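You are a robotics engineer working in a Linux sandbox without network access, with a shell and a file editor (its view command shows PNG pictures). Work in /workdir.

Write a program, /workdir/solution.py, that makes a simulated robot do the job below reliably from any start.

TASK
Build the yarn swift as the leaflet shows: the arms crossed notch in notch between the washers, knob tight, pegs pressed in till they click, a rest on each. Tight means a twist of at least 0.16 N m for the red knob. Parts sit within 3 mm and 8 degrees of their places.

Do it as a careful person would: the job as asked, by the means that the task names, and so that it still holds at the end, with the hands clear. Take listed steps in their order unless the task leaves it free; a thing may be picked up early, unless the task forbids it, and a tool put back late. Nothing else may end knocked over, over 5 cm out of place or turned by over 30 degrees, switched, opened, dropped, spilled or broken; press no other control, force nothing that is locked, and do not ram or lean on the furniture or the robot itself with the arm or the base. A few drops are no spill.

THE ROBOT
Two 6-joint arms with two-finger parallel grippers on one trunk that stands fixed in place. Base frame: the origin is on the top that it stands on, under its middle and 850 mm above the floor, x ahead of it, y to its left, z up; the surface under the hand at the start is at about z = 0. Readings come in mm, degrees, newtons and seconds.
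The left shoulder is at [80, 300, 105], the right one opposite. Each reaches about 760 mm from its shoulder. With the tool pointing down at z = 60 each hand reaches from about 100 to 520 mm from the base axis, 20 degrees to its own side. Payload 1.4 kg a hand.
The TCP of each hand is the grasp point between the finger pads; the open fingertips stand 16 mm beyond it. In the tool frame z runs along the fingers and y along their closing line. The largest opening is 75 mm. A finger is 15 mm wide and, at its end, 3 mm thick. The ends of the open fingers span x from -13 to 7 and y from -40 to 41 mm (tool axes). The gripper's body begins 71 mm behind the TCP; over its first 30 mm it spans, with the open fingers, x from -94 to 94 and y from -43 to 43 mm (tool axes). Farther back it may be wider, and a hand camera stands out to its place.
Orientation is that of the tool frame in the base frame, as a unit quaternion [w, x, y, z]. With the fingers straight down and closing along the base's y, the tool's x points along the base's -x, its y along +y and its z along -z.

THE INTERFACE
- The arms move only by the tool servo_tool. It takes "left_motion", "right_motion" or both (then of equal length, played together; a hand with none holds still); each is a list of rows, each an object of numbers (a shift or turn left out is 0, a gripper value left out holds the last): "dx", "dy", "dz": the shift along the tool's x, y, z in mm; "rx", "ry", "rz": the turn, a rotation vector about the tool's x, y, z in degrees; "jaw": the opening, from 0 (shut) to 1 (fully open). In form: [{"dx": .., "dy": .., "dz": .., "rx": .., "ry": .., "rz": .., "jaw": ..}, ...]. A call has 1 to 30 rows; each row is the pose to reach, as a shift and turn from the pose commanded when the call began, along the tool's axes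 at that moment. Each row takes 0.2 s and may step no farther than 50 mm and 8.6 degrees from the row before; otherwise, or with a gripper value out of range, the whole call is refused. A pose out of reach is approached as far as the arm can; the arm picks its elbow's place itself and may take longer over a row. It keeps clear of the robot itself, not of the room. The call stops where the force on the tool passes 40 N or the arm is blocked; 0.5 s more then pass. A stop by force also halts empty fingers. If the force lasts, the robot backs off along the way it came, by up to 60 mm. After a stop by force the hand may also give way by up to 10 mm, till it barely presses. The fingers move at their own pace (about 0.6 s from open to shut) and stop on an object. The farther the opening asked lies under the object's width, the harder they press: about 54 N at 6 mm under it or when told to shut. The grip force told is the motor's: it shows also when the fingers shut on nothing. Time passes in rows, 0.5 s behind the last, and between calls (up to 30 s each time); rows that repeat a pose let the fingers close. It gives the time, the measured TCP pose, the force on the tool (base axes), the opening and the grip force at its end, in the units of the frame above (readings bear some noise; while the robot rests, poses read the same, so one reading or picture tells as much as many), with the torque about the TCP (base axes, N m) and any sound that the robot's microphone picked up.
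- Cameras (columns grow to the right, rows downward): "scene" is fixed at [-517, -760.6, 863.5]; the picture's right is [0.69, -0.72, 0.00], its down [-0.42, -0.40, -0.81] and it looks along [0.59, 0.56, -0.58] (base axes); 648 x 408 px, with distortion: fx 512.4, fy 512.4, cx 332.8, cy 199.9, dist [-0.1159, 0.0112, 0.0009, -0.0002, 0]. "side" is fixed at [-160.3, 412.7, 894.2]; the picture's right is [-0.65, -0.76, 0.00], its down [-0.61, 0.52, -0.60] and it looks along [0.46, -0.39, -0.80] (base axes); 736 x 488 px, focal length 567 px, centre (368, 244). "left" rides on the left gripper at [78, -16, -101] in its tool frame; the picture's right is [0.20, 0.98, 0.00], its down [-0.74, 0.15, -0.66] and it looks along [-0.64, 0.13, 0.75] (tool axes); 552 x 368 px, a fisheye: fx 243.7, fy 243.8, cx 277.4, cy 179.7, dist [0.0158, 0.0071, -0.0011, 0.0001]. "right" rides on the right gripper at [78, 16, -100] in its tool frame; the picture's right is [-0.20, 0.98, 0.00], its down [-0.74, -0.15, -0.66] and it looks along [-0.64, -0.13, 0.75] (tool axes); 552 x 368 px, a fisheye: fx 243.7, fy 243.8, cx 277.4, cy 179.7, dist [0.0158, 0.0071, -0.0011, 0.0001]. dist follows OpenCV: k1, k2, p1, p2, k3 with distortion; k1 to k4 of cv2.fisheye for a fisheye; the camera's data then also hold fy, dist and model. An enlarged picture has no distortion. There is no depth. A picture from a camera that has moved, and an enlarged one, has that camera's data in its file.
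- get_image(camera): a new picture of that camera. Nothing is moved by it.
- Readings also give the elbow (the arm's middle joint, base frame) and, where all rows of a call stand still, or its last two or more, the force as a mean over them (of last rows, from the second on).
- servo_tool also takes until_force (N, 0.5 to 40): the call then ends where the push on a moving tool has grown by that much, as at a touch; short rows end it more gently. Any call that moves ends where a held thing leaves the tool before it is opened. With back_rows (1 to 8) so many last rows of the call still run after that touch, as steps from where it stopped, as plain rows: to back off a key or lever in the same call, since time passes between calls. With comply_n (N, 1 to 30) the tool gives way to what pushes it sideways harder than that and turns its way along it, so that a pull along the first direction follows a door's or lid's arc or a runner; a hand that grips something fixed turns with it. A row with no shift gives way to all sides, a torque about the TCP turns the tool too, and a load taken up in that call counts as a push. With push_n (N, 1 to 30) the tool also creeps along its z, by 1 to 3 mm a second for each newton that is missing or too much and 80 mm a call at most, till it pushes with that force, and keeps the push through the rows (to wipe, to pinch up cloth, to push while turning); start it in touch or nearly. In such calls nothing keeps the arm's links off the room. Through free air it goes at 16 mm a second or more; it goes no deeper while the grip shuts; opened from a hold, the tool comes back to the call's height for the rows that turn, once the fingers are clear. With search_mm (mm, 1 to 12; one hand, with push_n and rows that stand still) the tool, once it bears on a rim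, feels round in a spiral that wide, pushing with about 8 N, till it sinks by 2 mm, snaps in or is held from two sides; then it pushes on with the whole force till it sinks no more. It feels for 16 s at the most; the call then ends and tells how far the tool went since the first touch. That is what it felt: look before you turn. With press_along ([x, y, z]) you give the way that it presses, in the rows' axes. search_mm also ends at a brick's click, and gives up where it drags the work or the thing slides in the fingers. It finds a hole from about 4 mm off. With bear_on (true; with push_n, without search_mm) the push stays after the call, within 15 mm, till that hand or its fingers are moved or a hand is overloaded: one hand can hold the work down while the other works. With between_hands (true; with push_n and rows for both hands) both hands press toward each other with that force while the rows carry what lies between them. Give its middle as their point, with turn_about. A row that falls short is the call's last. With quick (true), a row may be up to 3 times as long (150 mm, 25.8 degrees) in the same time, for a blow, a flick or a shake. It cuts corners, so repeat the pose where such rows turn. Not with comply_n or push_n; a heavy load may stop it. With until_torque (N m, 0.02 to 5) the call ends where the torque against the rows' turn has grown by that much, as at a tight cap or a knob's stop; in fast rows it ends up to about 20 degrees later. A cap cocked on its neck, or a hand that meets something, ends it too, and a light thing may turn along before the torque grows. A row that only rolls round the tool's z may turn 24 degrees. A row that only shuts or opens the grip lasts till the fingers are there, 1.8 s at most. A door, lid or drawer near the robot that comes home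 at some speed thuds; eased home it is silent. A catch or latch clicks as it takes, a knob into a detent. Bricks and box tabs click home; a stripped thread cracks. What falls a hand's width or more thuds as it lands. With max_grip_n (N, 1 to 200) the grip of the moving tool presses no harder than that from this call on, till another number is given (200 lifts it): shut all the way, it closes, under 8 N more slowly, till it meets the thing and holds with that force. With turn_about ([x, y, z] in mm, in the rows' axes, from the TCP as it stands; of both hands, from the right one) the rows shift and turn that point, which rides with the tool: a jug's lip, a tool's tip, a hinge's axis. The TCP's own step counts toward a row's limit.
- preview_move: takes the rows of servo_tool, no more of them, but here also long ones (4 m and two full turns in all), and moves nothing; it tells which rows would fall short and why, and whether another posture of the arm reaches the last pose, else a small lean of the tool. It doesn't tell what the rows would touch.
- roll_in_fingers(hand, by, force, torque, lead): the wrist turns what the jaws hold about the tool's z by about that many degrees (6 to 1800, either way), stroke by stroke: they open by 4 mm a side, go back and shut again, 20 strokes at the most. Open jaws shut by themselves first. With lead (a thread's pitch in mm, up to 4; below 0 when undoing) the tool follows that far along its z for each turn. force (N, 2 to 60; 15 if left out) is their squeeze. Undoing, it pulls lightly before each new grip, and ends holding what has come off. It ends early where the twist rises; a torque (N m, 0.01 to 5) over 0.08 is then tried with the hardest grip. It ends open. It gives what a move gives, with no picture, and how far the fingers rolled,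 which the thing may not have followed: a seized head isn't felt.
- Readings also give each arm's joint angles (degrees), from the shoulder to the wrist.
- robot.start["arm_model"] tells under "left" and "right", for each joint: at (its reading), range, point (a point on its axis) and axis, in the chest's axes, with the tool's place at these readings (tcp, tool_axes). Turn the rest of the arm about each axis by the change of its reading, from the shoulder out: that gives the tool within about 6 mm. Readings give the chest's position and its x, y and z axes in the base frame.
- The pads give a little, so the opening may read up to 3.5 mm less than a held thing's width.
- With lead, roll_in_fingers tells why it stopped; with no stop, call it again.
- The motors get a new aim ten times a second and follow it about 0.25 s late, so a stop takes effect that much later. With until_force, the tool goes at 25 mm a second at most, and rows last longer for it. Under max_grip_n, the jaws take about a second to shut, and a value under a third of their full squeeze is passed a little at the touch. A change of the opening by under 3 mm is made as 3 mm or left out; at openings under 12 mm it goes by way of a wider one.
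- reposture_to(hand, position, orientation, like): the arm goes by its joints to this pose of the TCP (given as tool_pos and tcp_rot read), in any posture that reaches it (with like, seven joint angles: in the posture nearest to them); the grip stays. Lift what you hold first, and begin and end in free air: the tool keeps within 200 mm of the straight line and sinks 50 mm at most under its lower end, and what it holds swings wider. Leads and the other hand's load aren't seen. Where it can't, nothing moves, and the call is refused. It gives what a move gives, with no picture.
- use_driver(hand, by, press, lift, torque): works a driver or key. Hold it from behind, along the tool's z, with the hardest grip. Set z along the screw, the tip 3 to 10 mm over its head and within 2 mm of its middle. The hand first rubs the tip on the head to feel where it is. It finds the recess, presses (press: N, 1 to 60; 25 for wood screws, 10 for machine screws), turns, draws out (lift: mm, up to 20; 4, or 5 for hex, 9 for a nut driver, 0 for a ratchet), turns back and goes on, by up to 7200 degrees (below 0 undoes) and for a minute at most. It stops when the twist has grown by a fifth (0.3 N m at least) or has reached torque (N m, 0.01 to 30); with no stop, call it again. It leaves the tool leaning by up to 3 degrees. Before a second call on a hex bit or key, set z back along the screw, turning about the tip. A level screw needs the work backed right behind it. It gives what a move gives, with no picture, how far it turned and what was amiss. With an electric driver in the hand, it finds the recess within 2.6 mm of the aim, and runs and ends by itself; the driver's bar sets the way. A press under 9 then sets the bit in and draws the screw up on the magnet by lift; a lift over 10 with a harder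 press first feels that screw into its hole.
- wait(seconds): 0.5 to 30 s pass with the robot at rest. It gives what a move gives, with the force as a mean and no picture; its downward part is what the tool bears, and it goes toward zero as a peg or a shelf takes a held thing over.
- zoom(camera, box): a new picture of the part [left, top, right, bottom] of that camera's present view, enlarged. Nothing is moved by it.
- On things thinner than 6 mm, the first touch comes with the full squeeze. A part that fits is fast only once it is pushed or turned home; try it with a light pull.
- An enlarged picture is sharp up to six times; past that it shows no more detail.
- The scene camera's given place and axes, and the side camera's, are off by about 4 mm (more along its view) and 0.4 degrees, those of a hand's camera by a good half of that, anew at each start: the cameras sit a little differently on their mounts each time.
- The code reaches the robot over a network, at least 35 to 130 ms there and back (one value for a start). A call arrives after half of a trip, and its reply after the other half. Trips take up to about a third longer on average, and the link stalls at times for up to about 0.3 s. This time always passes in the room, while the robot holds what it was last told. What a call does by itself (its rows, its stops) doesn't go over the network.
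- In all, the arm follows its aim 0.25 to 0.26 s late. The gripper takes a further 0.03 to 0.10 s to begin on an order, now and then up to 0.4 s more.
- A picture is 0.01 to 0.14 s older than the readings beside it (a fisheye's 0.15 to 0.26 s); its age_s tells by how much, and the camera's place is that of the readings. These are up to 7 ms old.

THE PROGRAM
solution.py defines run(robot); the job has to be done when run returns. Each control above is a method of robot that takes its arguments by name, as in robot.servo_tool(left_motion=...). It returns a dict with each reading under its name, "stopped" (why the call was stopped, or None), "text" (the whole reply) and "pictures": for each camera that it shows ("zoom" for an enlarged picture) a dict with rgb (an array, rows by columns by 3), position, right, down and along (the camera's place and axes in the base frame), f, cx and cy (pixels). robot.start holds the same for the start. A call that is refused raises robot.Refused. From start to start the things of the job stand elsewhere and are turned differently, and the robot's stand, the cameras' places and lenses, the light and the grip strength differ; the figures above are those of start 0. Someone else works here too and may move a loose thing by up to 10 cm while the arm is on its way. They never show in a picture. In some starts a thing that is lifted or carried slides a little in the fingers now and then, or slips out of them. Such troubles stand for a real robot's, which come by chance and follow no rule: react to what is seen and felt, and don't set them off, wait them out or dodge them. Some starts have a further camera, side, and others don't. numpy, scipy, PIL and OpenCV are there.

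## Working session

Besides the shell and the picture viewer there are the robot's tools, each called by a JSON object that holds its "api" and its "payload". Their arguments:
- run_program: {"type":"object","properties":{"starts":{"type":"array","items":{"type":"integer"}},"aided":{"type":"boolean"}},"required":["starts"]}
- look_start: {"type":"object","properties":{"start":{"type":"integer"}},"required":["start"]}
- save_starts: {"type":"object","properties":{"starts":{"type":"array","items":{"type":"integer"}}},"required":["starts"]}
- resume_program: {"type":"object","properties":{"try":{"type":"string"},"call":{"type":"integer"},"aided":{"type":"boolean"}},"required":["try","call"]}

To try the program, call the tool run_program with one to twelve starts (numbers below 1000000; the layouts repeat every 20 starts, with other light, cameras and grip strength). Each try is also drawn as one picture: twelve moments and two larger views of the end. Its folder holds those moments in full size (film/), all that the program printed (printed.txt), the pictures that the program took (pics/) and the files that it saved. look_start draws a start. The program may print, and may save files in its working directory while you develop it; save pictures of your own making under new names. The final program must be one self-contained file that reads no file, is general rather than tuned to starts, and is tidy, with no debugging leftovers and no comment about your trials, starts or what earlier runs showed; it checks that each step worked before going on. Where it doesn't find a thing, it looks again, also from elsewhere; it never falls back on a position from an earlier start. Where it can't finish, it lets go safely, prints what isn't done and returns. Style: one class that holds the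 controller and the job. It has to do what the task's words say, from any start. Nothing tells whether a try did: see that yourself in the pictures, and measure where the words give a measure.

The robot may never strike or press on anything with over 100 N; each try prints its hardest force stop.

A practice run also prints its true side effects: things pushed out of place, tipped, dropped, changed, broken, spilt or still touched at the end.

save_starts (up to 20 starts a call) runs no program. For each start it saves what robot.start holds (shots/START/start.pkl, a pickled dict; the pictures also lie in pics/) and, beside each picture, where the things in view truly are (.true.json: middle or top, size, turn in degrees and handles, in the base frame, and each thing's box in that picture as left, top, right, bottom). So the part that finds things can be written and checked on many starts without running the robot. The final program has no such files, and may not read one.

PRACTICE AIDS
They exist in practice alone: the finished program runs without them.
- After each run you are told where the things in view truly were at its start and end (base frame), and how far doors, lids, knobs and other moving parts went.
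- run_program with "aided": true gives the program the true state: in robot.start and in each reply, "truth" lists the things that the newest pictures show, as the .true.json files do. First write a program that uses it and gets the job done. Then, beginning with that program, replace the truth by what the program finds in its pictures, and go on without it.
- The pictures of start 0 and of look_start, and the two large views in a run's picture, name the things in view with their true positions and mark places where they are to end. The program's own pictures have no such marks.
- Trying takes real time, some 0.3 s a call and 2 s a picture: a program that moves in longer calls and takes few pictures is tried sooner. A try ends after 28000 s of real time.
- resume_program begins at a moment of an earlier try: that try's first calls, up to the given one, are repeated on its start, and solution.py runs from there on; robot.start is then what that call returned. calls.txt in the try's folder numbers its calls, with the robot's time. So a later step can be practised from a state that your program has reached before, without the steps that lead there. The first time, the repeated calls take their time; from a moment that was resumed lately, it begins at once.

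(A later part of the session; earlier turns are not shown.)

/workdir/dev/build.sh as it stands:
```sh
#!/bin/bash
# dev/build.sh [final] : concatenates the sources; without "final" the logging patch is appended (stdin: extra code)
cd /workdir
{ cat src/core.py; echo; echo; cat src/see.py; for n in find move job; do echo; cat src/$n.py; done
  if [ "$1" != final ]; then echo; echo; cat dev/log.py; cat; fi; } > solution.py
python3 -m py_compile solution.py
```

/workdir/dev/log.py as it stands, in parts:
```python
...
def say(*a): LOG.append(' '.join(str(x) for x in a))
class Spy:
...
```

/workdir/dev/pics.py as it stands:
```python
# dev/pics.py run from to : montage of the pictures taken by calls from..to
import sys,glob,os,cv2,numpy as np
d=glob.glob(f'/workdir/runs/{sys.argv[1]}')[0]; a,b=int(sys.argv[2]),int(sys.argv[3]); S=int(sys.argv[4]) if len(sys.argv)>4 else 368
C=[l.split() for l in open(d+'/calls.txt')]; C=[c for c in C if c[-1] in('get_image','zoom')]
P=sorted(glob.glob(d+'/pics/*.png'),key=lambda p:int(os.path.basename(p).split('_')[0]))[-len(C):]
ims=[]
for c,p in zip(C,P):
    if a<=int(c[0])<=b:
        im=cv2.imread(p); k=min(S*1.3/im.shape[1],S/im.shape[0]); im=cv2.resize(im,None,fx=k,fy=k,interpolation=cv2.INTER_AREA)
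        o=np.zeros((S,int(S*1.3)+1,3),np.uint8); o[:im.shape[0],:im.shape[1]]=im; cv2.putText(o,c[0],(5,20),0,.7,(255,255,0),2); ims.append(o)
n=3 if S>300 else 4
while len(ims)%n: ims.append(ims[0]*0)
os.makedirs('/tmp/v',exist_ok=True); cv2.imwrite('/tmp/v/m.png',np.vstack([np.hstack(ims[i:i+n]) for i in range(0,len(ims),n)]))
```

View /tmp/v/m.png

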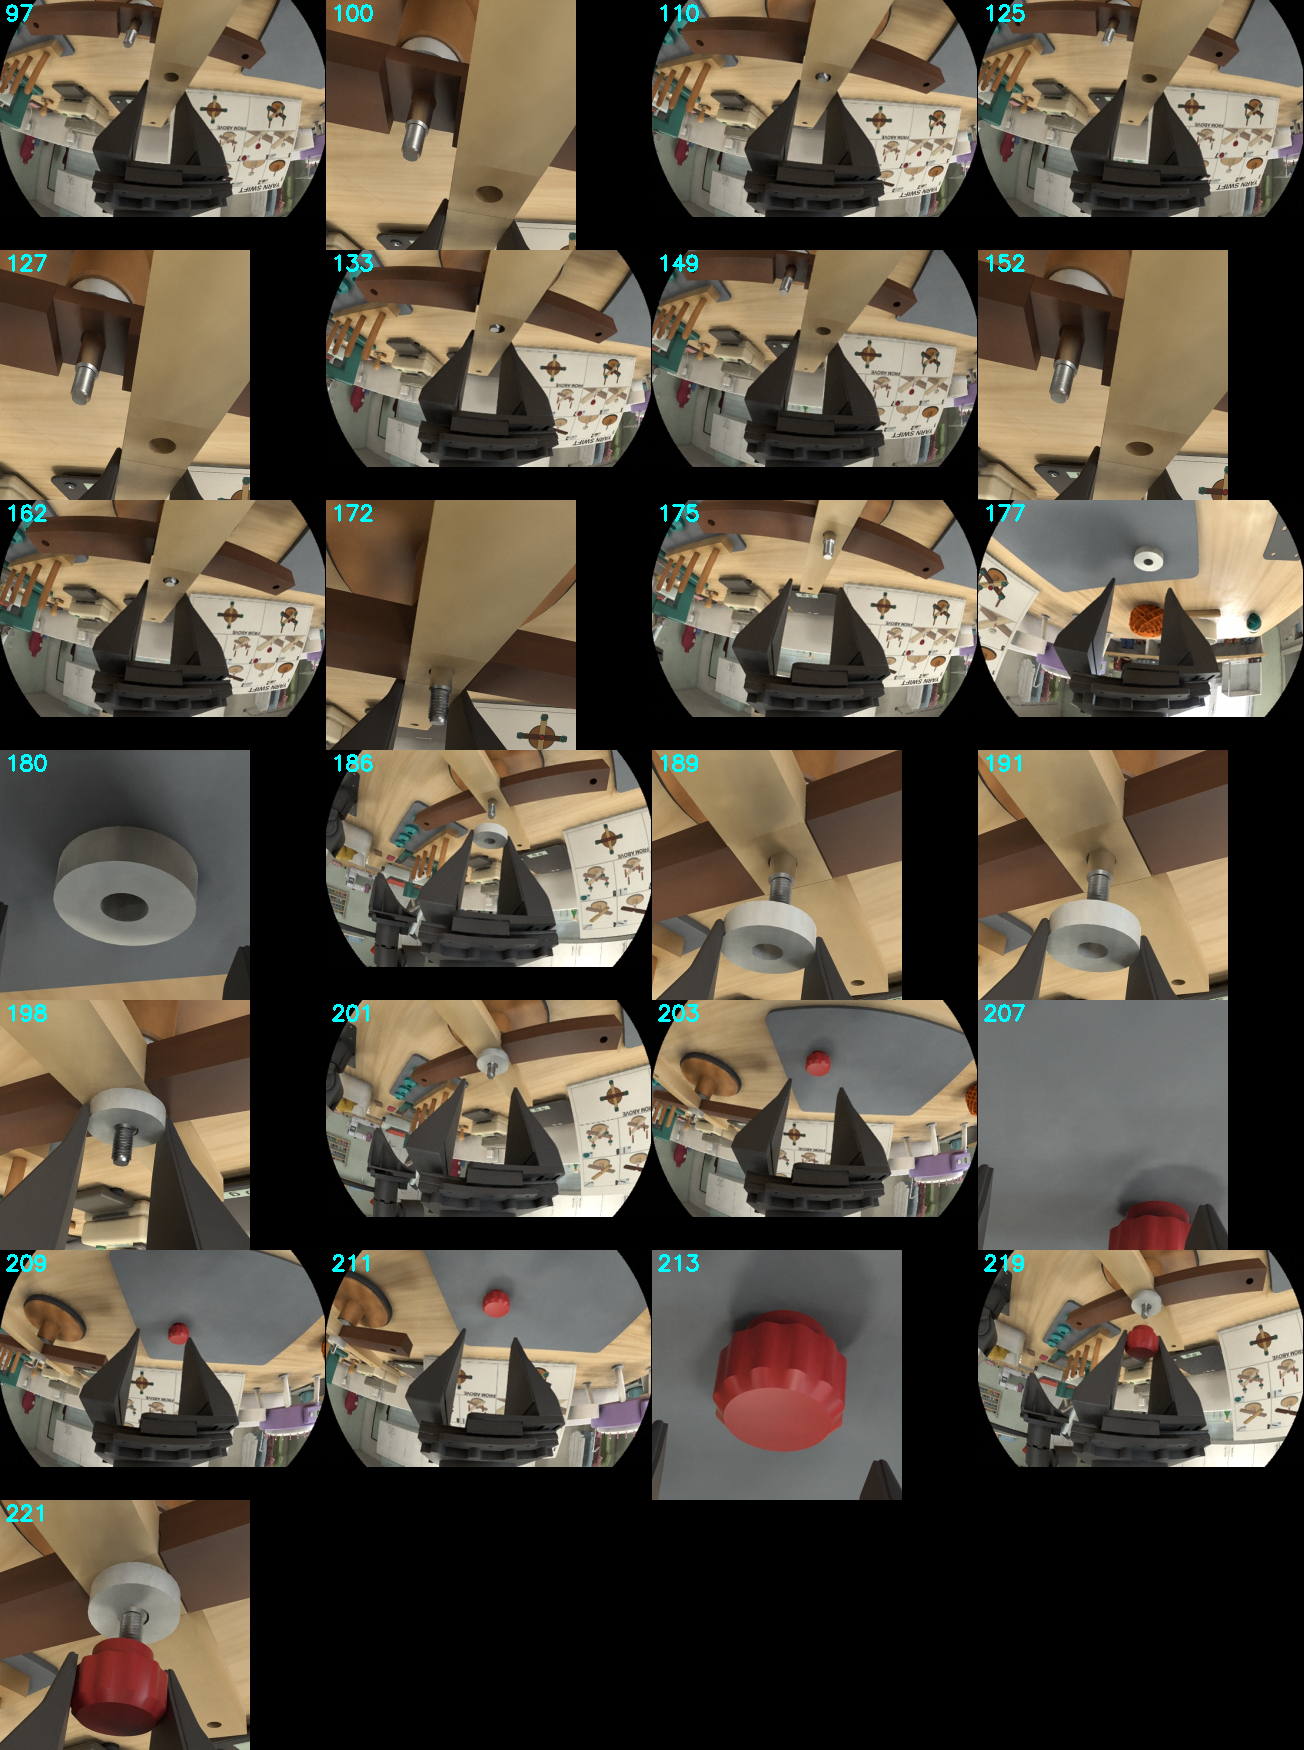

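{"api": "run_program", "payload": {"starts": [90,91,92,93,94,95,96,97,98,99], "aided": false}}

```text
start 90: the program ran to its end; ended at 1177 s after 594 calls; force stops 0; side effects: none; picture: runs/035_start90/film.png
truly, at the start (base frame, mm): swift base middle [270.0, -30.0, 50.0], turned 7.0 degrees; dark swift arm middle [320.0, 285.0, 17.0], turned -90.0 degrees; nylon washer middle [251.0, 347.0, 13.0], turned -2.0 degrees; yarn rest middle [265.0, -226.0, 16.0], turned -90.0 degrees; yarn rest middle [265.0, -290.0, 16.0], turned -90.0 degrees; pale swift arm middle [395.0, 285.0, 17.0], turned -90.0 degrees; nylon washer middle [235.0, 285.0, 13.0], turned -90.0 degrees; yarn rest middle [265.0, -354.0, 16.0], turned -90.0 degrees; yarn rest middle [265.0, -418.0, 16.0], turned -90.0 degrees; swift peg middle [345.0, -226.0, 67.0], turned -90.0 degrees; swift peg middle [345.0, -290.0, 67.0], turned -90.0 degrees; swift peg middle [345.0, -354.0, 67.0], turned -90.0 degrees; swift peg middle [345.0, -418.0, 67.0], turned -90.0 degrees; red knob middle [235.0, 195.0, 20.0], turned -90.0 degrees; peg board middle [305.0, -322.0, 14.0], turned -90.0 degrees; arm board middle [305.0, 285.0, 4.0], turned -90.0 degrees
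truly, at the end (base frame, mm): swift base middle [270.0, -30.0, 50.0], turned 7.0 degrees; dark swift arm middle [271.0, -30.0, 68.0], turned -91.0 degrees; nylon washer middle [270.0, -31.0, 81.0], turned -96.0 degrees; yarn rest middle [383.0, -31.0, 84.0], turned 41.0 degrees; yarn rest middle [273.0, 82.0, 85.0], turned 38.0 degrees; pale swift arm middle [271.0, -30.0, 68.0], turned -1.0 degrees; nylon washer middle [270.0, -30.0, 55.0], turned -30.0 degrees; yarn rest middle [268.0, -142.0, 85.0], turned 46.0 degrees; yarn rest middle [159.0, -28.0, 86.0], turned 30.0 degrees; swift peg middle [384.0, -31.0, 115.0], turned 67.0 degrees; swift peg middle [268.0, -142.0, 116.0], turned -13.0 degrees; swift peg middle [273.0, 83.0, 116.0], turned -174.0 degrees; swift peg middle [159.0, -28.0, 116.0], turned -72.0 degrees; red knob middle [270.0, -30.0, 98.0], turned -149.0 degrees; peg board middle [305.0, -322.0, 14.0], turned -90.0 degrees; arm board middle [305.0, 285.0, 4.0], turned -90.0 degrees
truly, parts that move: label printer power switch turns from -7 (shut) to 7 (open) degrees: -7 at the start, -7 to -7 on the way, -7 at the end; eyelet press ram slides from 0 (shut) to 22 (open) mm: -0 at the start, -0 to -0 on the way, -0 at the end; work table second drawer slides from 0 (shut) to 296 (open) mm: 0 at the start, 0 to 0 on the way, 0 at the end; eyelet press lever turns from 0 (shut) to 50 (open) degrees: -0 at the start, -0 to -0 on the way, -0 at the end

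start 91: the program ran to its end; ended at 1181 s after 580 calls; force stops 0; side effects: none; picture: runs/035_start91/film.png
truly, at the start (base frame, mm): swift base middle [279.0, -22.0, 50.0], turned -3.0 degrees; dark swift arm middle [320.0, 285.0, 17.0], turned -90.0 degrees; nylon washer middle [252.0, 370.0, 13.0], turned -22.0 degrees; yarn rest middle [257.0, -234.0, 16.0], turned -87.0 degrees; yarn rest middle [261.0, -298.0, 16.0], turned -87.0 degrees; pale swift arm middle [395.0, 285.0, 17.0], turned -90.0 degrees; nylon washer middle [235.0, 285.0, 13.0], turned -90.0 degrees; yarn rest middle [264.0, -362.0, 16.0], turned -87.0 degrees; yarn rest middle [268.0, -426.0, 16.0], turned -87.0 degrees; swift peg middle [337.0, -230.0, 67.0], turned -87.0 degrees; swift peg middle [341.0, -294.0, 67.0], turned -87.0 degrees; swift peg middle [344.0, -358.0, 67.0], turned -87.0 degrees; swift peg middle [348.0, -422.0, 67.0], turned -87.0 degrees; red knob middle [235.0, 195.0, 20.0], turned -90.0 degrees; arm board middle [305.0, 285.0, 4.0], turned -90.0 degrees; peg board middle [303.0, -328.0, 14.0], turned -87.0 degrees
truly, at the end (base frame, mm): swift base middle [279.0, -22.0, 50.0], turned -3.0 degrees; dark swift arm middle [280.0, -22.0, 68.0], turned -51.0 degrees; nylon washer middle [279.0, -22.0, 82.0], turned -63.0 degrees; yarn rest middle [366.0, 50.0, 84.0], turned 76.0 degrees; yarn rest middle [209.0, 66.0, 85.0], turned 172.0 degrees; pale swift arm middle [280.0, -22.0, 68.0], turned 39.0 degrees; nylon washer middle [279.0, -22.0, 55.0], turned 22.0 degrees; yarn rest middle [350.0, -109.0, 85.0], turned 102.0 degrees; yarn rest middle [193.0, -93.0, 86.0], turned -22.0 degrees; swift peg middle [350.0, -109.0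, 116.0], turned 24.0 degrees; swift peg middle [193.0, -93.0, 116.0], turned -33.0 degrees; swift peg middle [209.0, 66.0, 116.0], turned -136.0 degrees; swift peg middle [367.0, 50.0, 115.0], turned 166.0 degrees; red knob middle [279.0, -22.0, 98.0], turned -143.0 degrees; peg board middle [303.0, -328.0, 14.0], turned -87.0 degrees; arm board middle [305.0, 285.0, 4.0], turned -90.0 degrees
truly, parts that move: eyelet press ram slides from 0 (shut) to 22 (open) mm: -0 at the start, -0 to -0 on the way, -0 at the end; work table second drawer slides from 0 (shut) to 296 (open) mm: 0 at the start, 0 to 0 on the way, 0 at the end; parcel scale tare button slides from 0 (shut) to 2 (open) mm: -0 at the start, -0 to -0 on the way, -0 at the end; eyelet press lever turns from 0 (shut) to 50 (open) degrees: -0 at the start, -0 to -0 on the way, -0 at the end

start 92: the program ran to its end; ended at 1158 s after 582 calls; force stops 0; side effects: none; picture: runs/035_start92/film.png
truly, at the start (base frame, mm): swift base middle [273.0, -29.0, 50.0], turned 0.0 degrees; dark swift arm middle [320.0, 285.0, 17.0], turned -90.0 degrees; nylon washer middle [239.0, 366.0, 13.0], turned 127.0 degrees; yarn rest middle [265.0, -226.0, 16.0], turned -90.0 degrees; yarn rest middle [265.0, -290.0, 16.0], turned -90.0 degrees; pale swift arm middle [395.0, 285.0, 17.0], turned -90.0 degrees; nylon washer middle [235.0, 285.0, 13.0], turned -90.0 degrees; yarn rest middle [265.0, -354.0, 16.0], turned -90.0 degrees; yarn rest middle [265.0, -418.0, 16.0], turned -90.0 degrees; swift peg middle [345.0, -226.0, 67.0], turned -90.0 degrees; swift peg middle [345.0, -290.0, 67.0], turned -90.0 degrees; swift peg middle [345.0, -354.0, 67.0], turned -90.0 degrees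; swift peg middle [345.0, -418.0, 67.0], turned -90.0 degrees; red knob middle [248.0, 198.0, 20.0], turned -116.0 degrees; peg board middle [305.0, -322.0, 14.0], turned -90.0 degrees; arm board middle [305.0, 285.0, 4.0], turned -90.0 degrees
truly, at the end (base frame, mm): swift base middle [271.0, -26.0, 50.0], turned -3.0 degrees; dark swift arm middle [271.0, -26.0, 68.0], turned -78.0 degrees; nylon washer middle [272.0, -26.0, 81.0], turned 46.0 degrees; yarn rest middle [382.0, -5.0, 84.0], turned 60.0 degrees; yarn rest middle [247.0, 84.0, 85.0], turned -131.0 degrees; pale swift arm middle [271.0, -26.0, 68.0], turned 11.0 degrees; nylon washer middle [271.0, -26.0, 55.0], turned 141.0 degrees; yarn rest middle [162.0, -47.0, 86.0], turned -57.0 degrees; yarn rest middle [295.0, -135.0, 85.0], turned -38.0 degrees; swift peg middle [295.0, -135.0, 116.0], turned -8.0 degrees; swift peg middle [162.0, -46.0, 116.0], turned -91.0 degrees; swift peg middle [248.0, 84.0, 116.0], turned -156.0 degrees; swift peg middle [383.0, -5.0, 115.0], turned 123.0 degrees; red knob middle [271.0, -26.0, 98.0], turned -177.0 degrees; arm board middle [305.0, 285.0, 4.0], turned -90.0 degrees; peg board middle [305.0, -322.0, 14.0], turned -90.0 degrees
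truly, parts that move: eyelet press ram slides from 0 (shut) to 22 (open) mm: -0 at the start, -0 to -0 on the way, -0 at the end; work table second drawer slides from 0 (shut) to 296 (open) mm: 0 at the start, 0 to 0 on the way, 0 at the end; eyelet press lever turns from 0 (shut) to 50 (open) degrees: -0 at the start, -0 to -0 on the way, -0 at the end

start 93: the program ran to its end; ended at 1244 s after 598 calls; force stops 0; side effects: none; picture: runs/035_start93/film.png
truly, at the start (base frame, mm): swift base middle [285.0, -20.0, 50.0], turned 0.0 degrees; dark swift arm middle [320.0, 285.0, 17.0], turned -90.0 degrees; nylon washer middle [244.0, 334.0, 13.0], turned 96.0 degrees; yarn rest middle [265.0, -226.0, 16.0], turned -90.0 degrees; yarn rest middle [265.0, -290.0, 16.0], turned -90.0 degrees; pale swift arm middle [395.0, 285.0, 17.0], turned -90.0 degrees; nylon washer middle [235.0, 285.0, 13.0], turned -90.0 degrees; yarn rest middle [265.0, -354.0, 16.0], turned -90.0 degrees; yarn rest middle [265.0, -418.0, 16.0], turned -90.0 degrees; swift peg middle [345.0, -226.0, 67.0], turned -90.0 degrees; swift peg middle [345.0, -290.0, 67.0], turned -90.0 degrees; swift peg middle [345.0, -354.0, 67.0], turned -90.0 degrees; swift peg middle [345.0, -418.0, 67.0], turned -90.0 degrees; red knob middle [235.0, 195.0, 20.0], turned -90.0 degrees; peg board middle [305.0, -322.0, 14.0], turned -90.0 degrees; arm board middle [305.0, 285.0, 4.0], turned -90.0 degrees
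truly, at the end (base frame, mm): swift base middle [285.0, -20.0, 50.0], turned 0.0 degrees; dark swift arm middle [285.0, -20.0, 68.0], turned -61.0 degrees; nylon washer middle [286.0, -20.0, 81.0], turned 40.0 degrees; yarn rest middle [382.0, 36.0, 84.0], turned 75.0 degrees; yarn rest middle [231.0, 79.0, 85.0], turned 70.0 degrees; pale swift arm middle [285.0, -20.0, 68.0], turned 30.0 degrees; nylon washer middle [285.0, -20.0, 55.0], turned 63.0 degrees; yarn rest middle [338.0, -118.0, 85.0], turned 65.0 degrees; yarn rest middle [188.0, -76.0, 86.0], turned -23.0 degrees; swift peg middle [188.0, -76.0, 116.0], turned -78.0 degrees; swift peg middle [339.0, -119.0, 116.0], turned 21.0 degrees; swift peg middle [383.0, 36.0, 115.0], turned 128.0 degrees; swift peg middle [231.0, 79.0, 116.0], turned -129.0 degrees; red knob middle [285.0, -20.0, 98.0], turned -143.0 degrees; peg board middle [305.0, -322.0, 14.0], turned -90.0 degrees; arm board middle [305.0, 285.0, 4.0], turned -90.0 degrees
truly, parts that move: eyelet press ram slides from 0 (shut) to 22 (open) mm: -0 at the start, -0 to -0 on the way, -0 at the end; work table second drawer slides from 0 (shut) to 296 (open) mm: 0 at the start, 0 to 0 on the way, 0 at the end; parcel scale tare button slides from 0 (shut) to 2 (open) mm: -0 at the start, -0 to -0 on the way, -0 at the end; eyelet press lever turns from 0 (shut) to 50 (open) degrees: -0 at the start, -0 to -0 on the way, -0 at the end

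start 94: the program ran to its end; ended at 1373 s after 671 calls; force stops 0; side effects: none; picture: runs/035_start94/film.png
truly, at the start (base frame, mm): swift base middle [285.0, -20.0, 50.0], turned 0.0 degrees; dark swift arm middle [320.0, 285.0, 17.0], turned -90.0 degrees; nylon washer middle [242.0, 358.0, 13.0], turned -37.0 degrees; yarn rest middle [266.0, -227.0, 16.0], turned -91.0 degrees; yarn rest middle [264.0, -291.0, 16.0], turned -91.0 degrees; pale swift arm middle [395.0, 285.0, 17.0], turned -90.0 degrees; nylon washer middle [235.0, 285.0, 13.0], turned -90.0 degrees; yarn rest middle [263.0, -355.0, 16.0], turned -91.0 degrees; yarn rest middle [261.0, -419.0, 16.0], turned -91.0 degrees; swift peg middle [345.0, -229.0, 67.0], turned -91.0 degrees; swift peg middle [344.0, -292.0, 67.0], turned -91.0 degrees; swift peg middle [343.0, -356.0, 67.0], turned -91.0 degrees; swift peg middle [341.0, -420.0, 67.0], turned -91.0 degrees; red knob middle [224.0, 208.0, 20.0], turned -107.0 degrees; arm board middle [305.0, 285.0, 4.0], turned -90.0 degrees; peg board middle [303.0, -324.0, 14.0], turned -91.0 degrees
truly, at the end (base frame, mm): swift base middle [285.0, -20.0, 50.0], turned 0.0 degrees; dark swift arm middle [285.0, -20.0, 68.0], turned -109.0 degrees; nylon washer middle [285.0, -20.0, 81.0], turned -142.0 degrees; yarn rest middle [390.0, -59.0, 84.0], turned 20.0 degrees; yarn rest middle [322.0, 86.0, 85.0], turned 106.0 degrees; pale swift arm middle [285.0, -20.0, 68.0], turned -21.0 degrees; nylon washer middle [284.0, -20.0, 55.0], turned 140.0 degrees; yarn rest middle [181.0, 20.0, 86.0], turned -65.0 degrees; yarn rest middle [249.0, -125.0, 85.0], turned 9.0 degrees; swift peg middle [181.0, 20.0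, 117.0], turned -123.0 degrees; swift peg middle [248.0, -125.0, 116.0], turned -21.0 degrees; swift peg middle [322.0, 86.0, 116.0], turned 71.0 degrees; swift peg middle [391.0, -60.0, 115.0], turned 94.0 degrees; red knob middle [285.0, -20.0, 98.0], turned -154.0 degrees; arm board middle [305.0, 285.0, 4.0], turned -90.0 degrees; peg board middle [303.0, -324.0, 14.0], turned -91.0 degrees
truly, parts that move: eyelet press ram slides from 0 (shut) to 22 (open) mm: -0 at the start, -0 to -0 on the way, -0 at the end; work table second drawer slides from 0 (shut) to 296 (open) mm: 0 at the start, 0 to 0 on the way, 0 at the end; parcel scale tare button slides from 0 (shut) to 2 (open) mm: -0 at the start, -0 to -0 on the way, -0 at the end; eyelet press lever turns from 0 (shut) to 50 (open) degrees: -0 at the start, -0 to -0 on the way, -0 at the end

start 95: the program ran to its end; ended at 52 s after 38 calls; force stops 0; side effects: none; picture: runs/035_start95/film.png
truly, at the start (base frame, mm): swift base middle [283.0, -34.0, 50.0], turned 1.0 degrees; dark swift arm middle [320.0, 285.0, 17.0], turned -90.0 degrees; nylon washer middle [231.0, 332.0, 13.0], turned -5.0 degrees; yarn rest middle [262.0, -226.0, 16.0], turned -89.0 degrees; yarn rest middle [263.0, -290.0, 16.0], turned -89.0 degrees; pale swift arm middle [395.0, 285.0, 17.0], turned -90.0 degrees; nylon washer middle [235.0, 285.0, 13.0], turned -90.0 degrees; yarn rest middle [264.0, -354.0, 16.0], turned -89.0 degrees; yarn rest middle [265.0, -418.0, 16.0], turned -89.0 degrees; swift peg middle [342.0, -225.0, 67.0], turned -89.0 degrees; swift peg middle [343.0, -289.0, 67.0], turned -89.0 degrees; swift peg middle [344.0, -353.0, 67.0], turned -89.0 degrees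; swift peg middle [345.0, -417.0, 67.0], turned -89.0 degrees; red knob middle [235.0, 195.0, 20.0], turned -90.0 degrees; peg board middle [304.0, -322.0, 14.0], turned -89.0 degrees; arm board middle [305.0, 285.0, 4.0], turned -90.0 degrees
truly, at the end (base frame, mm): swift base middle [375.0, -62.0, 50.0], turned 2.0 degrees; dark swift arm middle [320.0, 285.0, 17.0], turned -90.0 degrees; nylon washer middle [231.0, 332.0, 13.0], turned -4.0 degrees; yarn rest middle [262.0, -226.0, 16.0], turned -89.0 degrees; yarn rest middle [263.0, -290.0, 16.0], turned -89.0 degrees; pale swift arm middle [395.0, 285.0, 17.0], turned -90.0 degrees; nylon washer middle [236.0, 285.0, 13.0], turned -90.0 degrees; yarn rest middle [264.0, -354.0, 16.0], turned -89.0 degrees; yarn rest middle [265.0, -418.0, 16.0], turned -89.0 degrees; swift peg middle [342.0, -225.0, 67.0], turned -89.0 degrees; swift peg middle [343.0, -289.0, 67.0], turned -89.0 degrees; swift peg middle [344.0, -353.0, 67.0], turned -89.0 degrees; swift peg middle [345.0, -417.0, 67.0], turned -89.0 degrees; red knob middle [235.0, 195.0, 20.0], turned -90.0 degrees; arm board middle [305.0, 285.0, 4.0], turned -90.0 degrees; peg board middle [304.0, -322.0, 14.0], turned -89.0 degrees
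truly, parts that move: label printer power switch turns from -7 (shut) to 7 (open) degrees: -7 at the start, -7 to -7 on the way, -7 at the end
Stopped: the step "washer" keeps failing. Not done: washer, dark arm, pale arm, washer, knob, tighten, peg, peg, peg, peg, rest, rest, rest, rest.

start 96: the program ran to its end; ended at 1082 s after 549 calls; force stops 0; side effects: none; picture: runs/035_start96/film.png
truly, at the start (base frame, mm): swift base middle [285.0, -20.0, 50.0], turned 0.0 degrees; dark swift arm middle [320.0, 285.0, 17.0], turned -90.0 degrees; nylon washer middle [235.0, 375.0, 13.0], turned -90.0 degrees; yarn rest middle [248.0, -236.0, 16.0], turned -83.0 degrees; yarn rest middle [257.0, -299.0, 16.0], turned -83.0 degrees; pale swift arm middle [395.0, 285.0, 17.0], turned -90.0 degrees; nylon washer middle [235.0, 285.0, 13.0], turned -90.0 degrees; yarn rest middle [265.0, -363.0, 16.0], turned -83.0 degrees; yarn rest middle [273.0, -426.0, 16.0], turned -83.0 degrees; swift peg middle [328.0, -225.0, 67.0], turned -83.0 degrees; swift peg middle [336.0, -289.0, 67.0], turned -83.0 degrees; swift peg middle [344.0, -352.0, 67.0], turned -83.0 degrees; swift peg middle [353.0, -416.0, 67.0], turned -83.0 degrees; red knob middle [235.0, 195.0, 20.0], turned -90.0 degrees; arm board middle [305.0, 285.0, 4.0], turned -90.0 degrees; peg board middle [301.0, -326.0, 14.0], turned -83.0 degrees
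truly, at the end (base frame, mm): swift base middle [285.0, -20.0, 50.0], turned 0.0 degrees; dark swift arm middle [285.0, -20.0, 68.0], turned -73.0 degrees; nylon washer middle [285.0, -20.0, 82.0], turned -173.0 degrees; yarn rest middle [392.0, 16.0, 84.0], turned 55.0 degrees; yarn rest middle [252.0, 87.0, 85.0], turned 164.0 degrees; pale swift arm middle [285.0, -20.0, 68.0], turned 18.0 degrees; nylon washer middle [285.0, -20.0, 55.0], turned 90.0 degrees; yarn rest middle [319.0, -128.0, 85.0], turned 62.0 degrees; yarn rest middle [179.0, -56.0, 86.0], turned -27.0 degrees; swift peg middle [319.0, -128.0, 116.0], turned 10.0 degrees; swift peg middle [179.0, -56.0, 116.0], turned -67.0 degrees; swift peg middle [392.0, 16.0, 115.0], turned 123.0 degrees; swift peg middle [252.0, 87.0, 116.0], turned -131.0 degrees; red knob middle [285.0, -20.0, 98.0], turned -137.0 degrees; peg board middle [301.0, -326.0, 14.0], turned -83.0 degrees; arm board middle [305.0, 285.0, 4.0], turned -90.0 degrees
truly, parts that move: eyelet press ram slides from 0 (shut) to 22 (open) mm: -0 at the start, -0 to -0 on the way, -0 at the end; work table second drawer slides from 0 (shut) to 296 (open) mm: 0 at the start, 0 to 0 on the way, 0 at the end; parcel scale tare button slides from 0 (shut) to 2 (open) mm: -0 at the start, -0 to -0 on the way, -0 at the end; eyelet press lever turns from 0 (shut) to 50 (open) degrees: -0 at the start, -0 to -0 on the way, -0 at the end

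start 97: the program ran to its end; ended at 1073 s after 533 calls; force stops 0; side effects: none; picture: runs/035_start97/film.png
truly, at the start (base frame, mm): swift base middle [285.0, -20.0, 50.0], turned 0.0 degrees; dark swift arm middle [320.0, 285.0, 17.0], turned -90.0 degrees; nylon washer middle [235.0, 375.0, 13.0], turned -90.0 degrees; yarn rest middle [265.0, -226.0, 16.0], turned -90.0 degrees; yarn rest middle [265.0, -290.0, 16.0], turned -90.0 degrees; pale swift arm middle [395.0, 285.0, 17.0], turned -90.0 degrees; nylon washer middle [218.0, 278.0, 13.0], turned -7.0 degrees; yarn rest middle [265.0, -354.0, 16.0], turned -90.0 degrees; yarn rest middle [265.0, -418.0, 16.0], turned -90.0 degrees; swift peg middle [345.0, -226.0, 67.0], turned -90.0 degrees; swift peg middle [345.0, -290.0, 67.0], turned -90.0 degrees; swift peg middle [345.0, -354.0, 67.0], turned -90.0 degrees; swift peg middle [345.0, -418.0, 67.0], turned -90.0 degrees; red knob middle [235.0, 195.0, 20.0], turned -90.0 degrees; peg board middle [305.0, -322.0, 14.0], turned -90.0 degrees; arm board middle [305.0, 285.0, 4.0], turned -90.0 degrees
truly, at the end (base frame, mm): swift base middle [285.0, -20.0, 50.0], turned 0.0 degrees; dark swift arm middle [285.0, -20.0, 68.0], turned -59.0 degrees; nylon washer middle [285.0, -20.0, 81.0], turned -161.0 degrees; yarn rest middle [381.0, 39.0, 84.0], turned 83.0 degrees; yarn rest middle [228.0, 77.0, 85.0], turned 85.0 degrees; pale swift arm middle [285.0, -20.0, 68.0], turned 31.0 degrees; nylon washer middle [285.0, -20.0, 55.0], turned -173.0 degrees; yarn rest middle [343.0, -116.0, 85.0], turned 38.0 degrees; yarn rest middle [190.0, -77.0, 86.0], turned -24.0 degrees; swift peg middle [189.0, -77.0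, 116.0], turned -86.0 degrees; swift peg middle [343.0, -116.0, 117.0], turned 19.0 degrees; swift peg middle [228.0, 77.0, 116.0], turned -138.0 degrees; swift peg middle [382.0, 39.0, 115.0], turned 150.0 degrees; red knob middle [285.0, -20.0, 98.0], turned -142.0 degrees; arm board middle [305.0, 285.0, 4.0], turned -90.0 degrees; peg board middle [305.0, -322.0, 14.0], turned -90.0 degrees
truly, parts that move: eyelet press ram slides from 0 (shut) to 22 (open) mm: -0 at the start, -0 to -0 on the way, -0 at the end; work table second drawer slides from 0 (shut) to 296 (open) mm: 0 at the start, 0 to 0 on the way, 0 at the end; parcel scale tare button slides from 0 (shut) to 2 (open) mm: -0 at the start, -0 to -0 on the way, -0 at the end; eyelet press lever turns from 0 (shut) to 50 (open) degrees: -0 at the start, -0 to -0 on the way, -0 at the end

start 98: the program ran to its end; ended at 1211 s after 595 calls; force stops 0; side effects: none; picture: runs/035_start98/film.png
truly, at the start (base frame, mm): swift base middle [278.0, -30.0, 50.0], turned 0.0 degrees; dark swift arm middle [320.0, 285.0, 17.0], turned -90.0 degrees; nylon washer middle [216.0, 351.0, 13.0], turned 5.0 degrees; yarn rest middle [249.0, -225.0, 16.0], turned -86.0 degrees; yarn rest middle [254.0, -289.0, 16.0], turned -86.0 degrees; pale swift arm middle [395.0, 285.0, 17.0], turned -90.0 degrees; nylon washer middle [235.0, 285.0, 13.0], turned -90.0 degrees; yarn rest middle [258.0, -352.0, 16.0], turned -86.0 degrees; yarn rest middle [263.0, -416.0, 16.0], turned -86.0 degrees; swift peg middle [329.0, -219.0, 67.0], turned -86.0 degrees; swift peg middle [333.0, -283.0, 67.0], turned -86.0 degrees; swift peg middle [338.0, -346.0, 67.0], turned -86.0 degrees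; swift peg middle [343.0, -410.0, 67.0], turned -86.0 degrees; red knob middle [235.0, 195.0, 20.0], turned -90.0 degrees; arm board middle [305.0, 285.0, 4.0], turned -90.0 degrees; peg board middle [296.0, -317.0, 14.0], turned -86.0 degrees
truly, at the end (base frame, mm): swift base middle [278.0, -30.0, 50.0], turned -1.0 degrees; dark swift arm middle [278.0, -30.0, 68.0], turned -94.0 degrees; nylon washer middle [278.0, -30.0, 82.0], turned -96.0 degrees; yarn rest middle [391.0, -38.0, 84.0], turned 38.0 degrees; yarn rest middle [286.0, 82.0, 85.0], turned 137.0 degrees; pale swift arm middle [278.0, -30.0, 68.0], turned -4.0 degrees; nylon washer middle [278.0, -29.0, 55.0], turned -26.0 degrees; yarn rest middle [269.0, -142.0, 85.0], turned 41.0 degrees; yarn rest middle [167.0, -21.0, 86.0], turned 24.0 degrees; swift peg middle [391.0, -38.0, 115.0], turned 70.0 degrees; swift peg middle [270.0, -142.0, 116.0], turned -7.0 degrees; swift peg middle [287.0, 82.0, 116.0], turned -178.0 degrees; swift peg middle [167.0, -22.0, 117.0], turned -68.0 degrees; red knob middle [278.0, -30.0, 98.0], turned -165.0 degrees; peg board middle [296.0, -318.0, 14.0], turned -86.0 degrees; arm board middle [305.0, 285.0, 4.0], turned -90.0 degrees
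truly, parts that move: label printer power switch turns from -7 (shut) to 7 (open) degrees: -7 at the start, -7 to -7 on the way, -7 at the end; eyelet press ram slides from 0 (shut) to 22 (open) mm: -0 at the start, -0 to -0 on the way, -0 at the end; work table second drawer slides from 0 (shut) to 296 (open) mm: 0 at the start, 0 to 0 on the way, 0 at the end

start 99: the program ran to its end; ended at 1462 s after 696 calls; force stops 0; side effects: none; picture: runs/035_start99/film.png
truly, at the start (base frame, mm): swift base middle [282.0, -33.0, 50.0], turned 0.0 degrees; dark swift arm middle [320.0, 285.0, 17.0], turned -90.0 degrees; nylon washer middle [243.0, 394.0, 13.0], turned -113.0 degrees; yarn rest middle [251.0, -226.0, 16.0], turned -90.0 degrees; yarn rest middle [251.0, -290.0, 16.0], turned -90.0 degrees; pale swift arm middle [395.0, 285.0, 17.0], turned -90.0 degrees; nylon washer middle [235.0, 285.0, 13.0], turned -90.0 degrees; yarn rest middle [250.0, -354.0, 16.0], turned -90.0 degrees; yarn rest middle [262.0, -428.0, 16.0], turned 52.0 degrees; swift peg middle [331.0, -227.0, 67.0], turned -90.0 degrees; swift peg middle [331.0, -291.0, 67.0], turned -90.0 degrees; swift peg middle [330.0, -355.0, 67.0], turned -90.0 degrees; swift peg middle [330.0, -419.0, 67.0], turned -90.0 degrees; red knob middle [238.0, 184.0, 20.0], turned 108.0 degrees; arm board middle [305.0, 285.0, 4.0], turned -90.0 degrees; peg board middle [291.0, -323.0, 14.0], turned -90.0 degrees
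truly, at the end (base frame, mm): swift base middle [282.0, -33.0, 50.0], turned 0.0 degrees; dark swift arm middle [282.0, -32.0, 68.0], turned -116.0 degrees; nylon washer middle [282.0, -32.0, 82.0], turned 143.0 degrees; yarn rest middle [330.0, 69.0, 85.0], turned 96.0 degrees; yarn rest middle [381.0, -83.0, 85.0], turned 98.0 degrees; pale swift arm middle [281.0, -32.0, 68.0], turned -27.0 degrees; nylon washer middle [281.0, -32.0, 55.0], turned 9.0 degrees; yarn rest middle [182.0, 19.0, 85.0], turned -78.0 degrees; yarn rest middle [233.0, -132.0, 85.0], turned 149.0 degrees; swift peg middle [182.0, 19.0, 116.0], turned -134.0 degrees; swift peg middle [233.0, -133.0, 116.0], turned -22.0 degrees; swift peg middle [381.0, -83.0, 116.0], turned 97.0 degrees; swift peg middle [330.0, 69.0, 116.0], turned 174.0 degrees; red knob middle [282.0, -33.0, 98.0], turned 69.0 degrees; peg board middle [291.0, -322.0, 14.0], turned -90.0 degrees; arm board middle [305.0, 285.0, 4.0], turned -90.0 degrees
truly, parts that move: eyelet press ram slides from 0 (shut) to 22 (open) mm: -0 at the start, -0 to -0 on the way, -0 at the end; work table second drawer slides from 0 (shut) to 296 (open) mm: 0 at the start, 0 to 0 on the way, 0 at the end; parcel scale tare button slides from 0 (shut) to 2 (open) mm: -0 at the start, -0 to -0 on the way, -0 at the end; eyelet press lever turns from 0 (shut) to 50 (open) degrees: -0 at the start, -0 to -0 on the way, -0 at the end
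```

```bash
cd /workdir
for s in 95 94 99; do echo $s; awk '{printf "%s", ($4=="servo_tool"?".":$4=="get_image"?"F":$4=="zoom"?"z":"R")}' runs/035_start$s/calls.txt; echo; done; cat runs/035_start95/calls.txt | tr '\n' ';'; python3 dev/pics.py 035_start95 0 40 250
```

```text
95
..z.F.F.F.F...z.F.F.z.......R..R..R.R.
94
..z.F..z.F.F..z.z.....F.z.z..z.............z..F.F..z.....F..z.............z..F.F..z.....F..z.....F.F.........z..F.F..z.....F..z.z.......z..F.F.z.....F.z.z........z..F..F...z.................................................................R...............F.F..z.z.....F....z.z..z......F..F.......F..F.F..z.....F.z.z..z......F.F......F.F.z.....F...z.....z.F...........F......F..F......F..F.z..z.....F...z.z..z..z..z..F...z...z..z......F.F......F.F.F.z..z.....F............F......F.F.z.....F..z.z..z..F...z.z..z......F.F...z.z.....F.z................F..F......F..F.z.z..z.....F.z...............F.F......F.F.z..z.....F..z..............F.F......F..F.z.....F.z...............F.
99
..z.F..z.F.F..z.z.....F..z.z.............z..F.F...z.....F..z.....................z..F.z.................z..F.F..z.z.....F..z.....F.......z..F.F..z.....F...z.z......z..F.F..z.....F..z.z..z..F..F......z....z.................................................................R.............F.F.z.....F....z.....z..z......F..F.......F..F.F.z..z.....F..z..z..F...z....z....z.....z..z.....F.F......F.F..z.....F.....z.....z.....z.....z.....z..................F..F......F.F......F.F.z...z.....F...z...z..z......F.F......F.F.F.z.....z.....F....z.z..z.....F.F.z.z.....F.z.z.z..............F.F..z.z.....F.z...................F.F......F.F.z..z.....F..z..............F.F......F..F.z..z.....F.z.................F.
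1 1.2 s servo_tool;2 3.6 s servo_tool;3 3.6 s zoom;4 7.0 s servo_tool;5 7.0 s get_image;6 9.8 s servo_tool;7 9.9 s get_image;8 12.9 s servo_tool;9 13.0 s get_image;10 15.3 s servo_tool;11 15.4 s get_image;12 17.9 s servo_tool;13 19.1 s servo_tool;14 21.5 s servo_tool;15 21.6 s zoom;16 23.0 s servo_tool;17 23.1 s get_image;18 27.3 s servo_tool;19 27.3 s get_image;20 30.5 s servo_tool;21 30.6 s zoom;22 32.6 s servo_tool;23 34.5 s servo_tool;24 36.1 s servo_tool;25 37.2 s servo_tool;26 38.6 s servo_tool;27 40.0 s servo_tool;28 42.1 s servo_tool;29 42.8 s reposture_to;30 43.8 s servo_tool;31 44.7 s servo_tool;32 45.5 s reposture_to;33 46.4 s servo_tool;34 47.3 s servo_tool;35 48.1 s reposture_to;36 48.8 s servo_tool;37 49.6 s reposture_to;38 52.0 s servo_tool;
```

View /tmp/v/m.png

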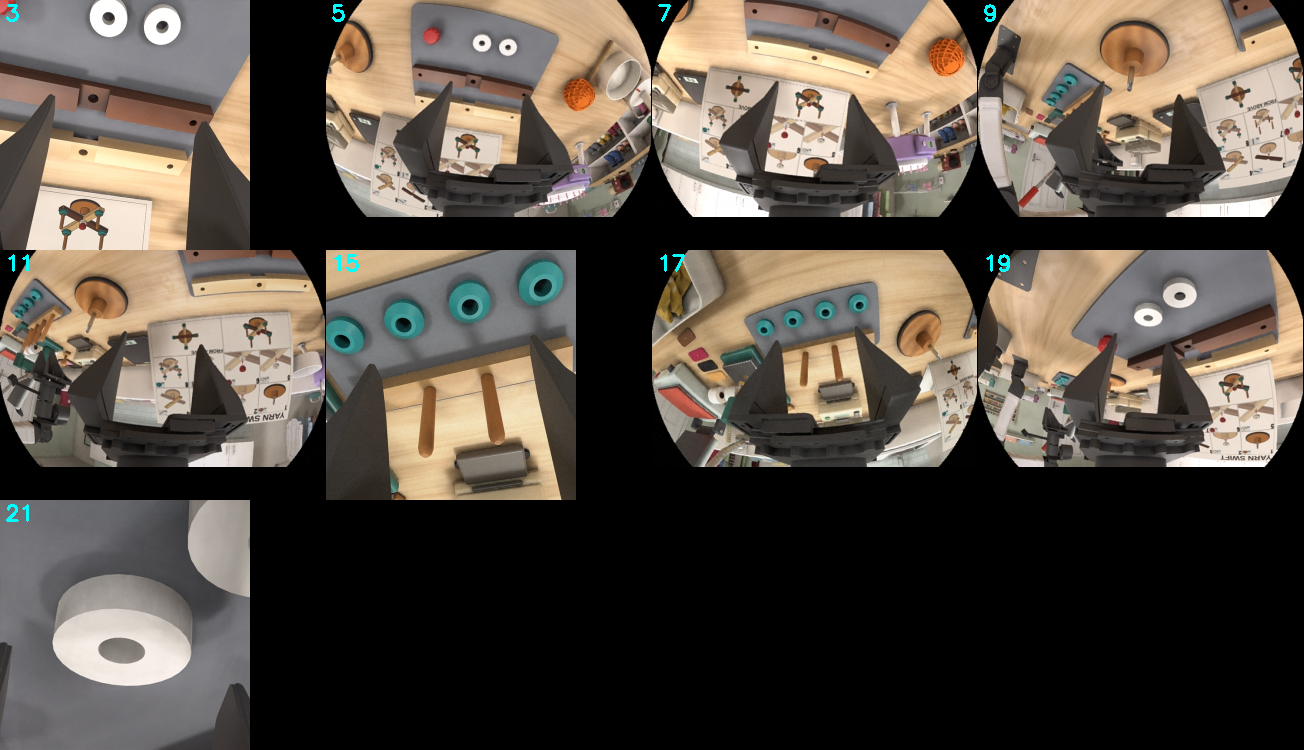

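```bash
cd /workdir && cp solution.py dev/final034.py && dev/build.sh <<'E'
STOP[0]=1
_g=Spy.__getattr__
def _h(s,k):
    f=_g(s,k)
    def g(**kw):
        out=f(**kw)
        if 20<s.n<40: say('TEXT',s.n,k,{a:(b if 'motion' not in a else (len(b),b[0],b[-1])) for a,b in kw.items()},'\n',out.get('text','')[:900])
        return out
    return g
Spy.__getattr__=_h
E
```

```text
(no output)
```

{"api": "run_program", "payload": {"starts": [95], "aided": true}}

```text
start 95: the program ran to its end; ended at 81 s after 49 calls; force stops 0; side effects: none; picture: runs/036_start95/film.png
truly, at the start (base frame, mm): swift base middle [283.0, -34.0, 50.0], turned 1.0 degrees; dark swift arm middle [320.0, 285.0, 17.0], turned -90.0 degrees; nylon washer middle [231.0, 332.0, 13.0], turned -5.0 degrees; yarn rest middle [262.0, -226.0, 16.0], turned -89.0 degrees; yarn rest middle [263.0, -290.0, 16.0], turned -89.0 degrees; pale swift arm middle [395.0, 285.0, 17.0], turned -90.0 degrees; nylon washer middle [235.0, 285.0, 13.0], turned -90.0 degrees; yarn rest middle [264.0, -354.0, 16.0], turned -89.0 degrees; yarn rest middle [265.0, -418.0, 16.0], turned -89.0 degrees; swift peg middle [342.0, -225.0, 67.0], turned -89.0 degrees; swift peg middle [343.0, -289.0, 67.0], turned -89.0 degrees; swift peg middle [344.0, -353.0, 67.0], turned -89.0 degrees; swift peg middle [345.0, -417.0, 67.0], turned -89.0 degrees; red knob middle [235.0, 195.0, 20.0], turned -90.0 degrees; peg board middle [304.0, -322.0, 14.0], turned -89.0 degrees; arm board middle [305.0, 285.0, 4.0], turned -90.0 degrees
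truly, at the end (base frame, mm): swift base middle [283.0, -34.0, 50.0], turned 1.0 degrees; dark swift arm middle [320.0, 285.0, 17.0], turned -90.0 degrees; nylon washer middle [231.0, 332.0, 13.0], turned -5.0 degrees; yarn rest middle [262.0, -226.0, 16.0], turned -89.0 degrees; yarn rest middle [263.0, -290.0, 16.0], turned -89.0 degrees; pale swift arm middle [395.0, 285.0, 17.0], turned -90.0 degrees; nylon washer middle [283.0, -34.0, 55.0], turned -90.0 degrees; yarn rest middle [264.0, -354.0, 16.0], turned -89.0 degrees; yarn rest middle [265.0, -418.0, 16.0], turned -89.0 degrees; swift peg middle [342.0, -225.0, 67.0], turned -89.0 degrees; swift peg middle [343.0, -289.0, 67.0], turned -89.0 degrees; swift peg middle [344.0, -353.0, 67.0], turned -89.0 degrees; swift peg middle [345.0, -417.0, 67.0], turned -89.0 degrees; red knob middle [235.0, 195.0, 20.0], turned -90.0 degrees; peg board middle [304.0, -322.0, 14.0], turned -89.0 degrees; eyelet press ram middle [370.0, -530.0, 109.0], slid to -0.0 (shut 0.0, open 22.0)
truly, parts that move: label printer power switch turns from -7 (shut) to 7 (open) degrees: -7 at the start, -7 to -7 on the way, -7 at the end; eyelet press ram slides from 0 (shut) to 22 (open) mm: -0 at the start, -0 to -0 on the way, -0 at the end
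calls 49 steps 2 real 132
```

```bash
cd /workdir && cat > solution.py <<'E'
def run(robot):
    s = robot.start
    print(s.get('stopped')); print(s['text'][:1500])
E
grep -v TEXT runs/036_start95/log.txt | grep -n "STEP\|plan\|travel\|slide\|jaws\|track" | sed 's/  */ /g' | cut -c1-170 | sed -n 1,40p
```

```text
1: slide 1 [-15. 0. 15.] short -2.3 lat [-1.9 -0.3] F [ 4.6 -0.2 1.9] T [ 0.01 -0.03 0. ] w 75.0 0.0
2: travel 2 left [230. 300. 168.] yaw -0 lean 0 True err [ 0.3 0.7 -1.5]
4: track 3 F 7 dar43/255[-5.0,117.0,0.0] dar95/212 dar19/302 pal96/421 pal9/318 pal25/317
6: travel 4 left [230. 300. 168.] yaw -0 lean 0 True err [ 7.2 -1.2 -2.5]
7: track 5 F 7 dar90/476[-2.3,-4.8,0.2] pal91/382 was81/159 was83/159 kno85/187 bas22/412[14.0,-5.0,0.5] bas24/432[-19.0,25.0,0.5]
9: track 5 F 7 dar90/476[-2.2,-4.8,0.2] pal90/382 was80/159 was83/159 kno85/187 bas17/324[14.0,-5.0,0.5] bas22/460[-13.0,28.0,0.5]
11: travel 6 left [330. 280. 165.] yaw -0 lean 20 True err [ 1.4 0.4 -2.3]
12: track 7 F 7 dar94/436[1.7,-0.7,0.2] pal93/445
14: track 7 F 7 dar94/436[1.7,-1.1,0.2] pal93/445
16: travel 8 left [275. 20. 170.] yaw -52 lean 20 True err [-4. 0.4 -3.1]
17: track 9 F 7 dar96/88[5.1,-3.9,0.0] pal71/167 bas38/843[-4.0,-17.0,0.5]
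19: track 9 F 7 dar96/88[5.3,-3.6,0.0] pal71/167 bas38/845[-4.0,-17.0,0.5]
21: travel 10 left [330. 130. 190.] yaw -30 lean 25 True err [ 0.3 1.3 -0.1]
22: track 11 F 7 dar99/107[3.1,0.7,0.1] pal96/373 bas73/654[-0.7,0.2,0.5]
24: track 11 F 7 dar99/107[3.1,0.7,0.1] pal96/373 bas73/655[-0.6,0.2,0.5]
26: travel 12 left [230. 300. 168.] yaw -0 lean 0 True err [ 6.9 -0.2 -1.4]
27: slide 13 [-15. 0. 15.] short -3.1 lat [-2.6 0.2] F [4.6 0.2 2. ] T [0.02 0.01 0.02] w 75.0 0.1
28: travel 14 right [ 230. -300. 168.] yaw -0 lean 0 True err [-0.2 -0.7 -1.1]
30: travel 16 right [ 230. -300. 168.] yaw -0 lean 0 True err [-0.3 -0.7 -1.1]
31: track 17 F 7 bas41/846[-0.6,0.2,0.5] res90/251 res97/249 res85/252 res96/250 res40/262 peg78/109 peg85/91 peg51/104 peg45/135 peg43/233 peg28/232
33: track 17 F 7 bas57/847[-10.0,1.9,0.5] res90/250 res96/250 res85/251 res95/249 peg76/107 peg92/118 peg92/131 peg65/229 peg42/140 peg27/232
35:STEP 0 washer call 17 left 14 t 23.1
36: plan washer 2.2 left [233.2 283.9 8. ] 25
37: travel 18 left [230.9 287.8 66. ] yaw -60 lean 25 True err [-1.9 0.2 -0.7]
38: track 19 F 10 dar98/450 was95/159 was98/160[0.8,-1.3,-0.6] kno91/91
42: track 21 Z 4 was98/161[-0.6,-0.9,-0.4]
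64: slide 22 [ 0. 0. -13.5] short -1.4 lat [-1.4 0.1] F [ 0.3 -1.8 2.7] T [0.08 0.11 0.07] w 49.9 0.0
87: jaws 23 (0, 30) F [-0.2 0.4 3.9] T [0.02 0.03 0.05] w 30.8 27.8
108: slide 24 [ 0. 0. 14.] short -0.2 lat [0.1 0.2] F [ 0.4 -1.8 -3. ] T [0.04 0. 0.03] w 30.8 27.6
129: slide 25 [ 0. 0. 16.] short 0.4 lat [-0.8 0.3] F [ 0. -1.6 -3.3] T [ 0.05 -0.01 0.04] w 30.8 27.9
151: travel 26 left [270.8 -28.3 134.8] yaw -60 lean 25 True err [ 0.7 0.2 -1. ]
153: track 27 F 10 *was100/117[0.9,-2.3,-0.2] bas79/643[0.1,-2.3,0.6]
197: track 30 Z 4 *was96/117[3.0,-0.2,0.3] bas85/484[2.4,-0.1,0.5]
220: track 32 Z 4 *was97/117[3.1,-0.3,-0.0] bas83/484[2.6,-0.3,0.5]
242: slide 33 [-0.1 -0.1 -6. ] short 0.3 lat [ 0.8 -0.5] F [ 3.7 -5.7 1.9] T [0.1 0. 0.1] w 30.6 28.0
263: slide 34 [-0.1 -0. -6. ] short -1.0 lat [ 0.2 -0.2] F [ 2.7 -5.3 1.8] T [0.07 0.05 0.06] w 30.6 27.5
284: slide 35 [-0. -0. -3.] short -1.6 lat [-0. 0.3] F [ 3. -5.1 1.5] T [0.08 0.04 0.03] w 30.6 27.2
306: slide 36 [-0. -0. -6.] short 0.8 lat [-0.7 0.3] F [ 0.8 -3.2 2.9] T [0.09 0.05 0.08] w 30.6 27.7
327: slide 37 [-0. -0. -6.] short -0.8 lat [-0.3 -0.1] F [ 0.8 -3. 1. ] T [0.07 0.03 0.02] w 30.6 27.8
348: slide 38 [-0. -0. -6.] short 0.5 lat [-0.3 0.1] F [-1. -1.3 1.8] T [0.04 0.03 0.01] w 30.6 28.0
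```

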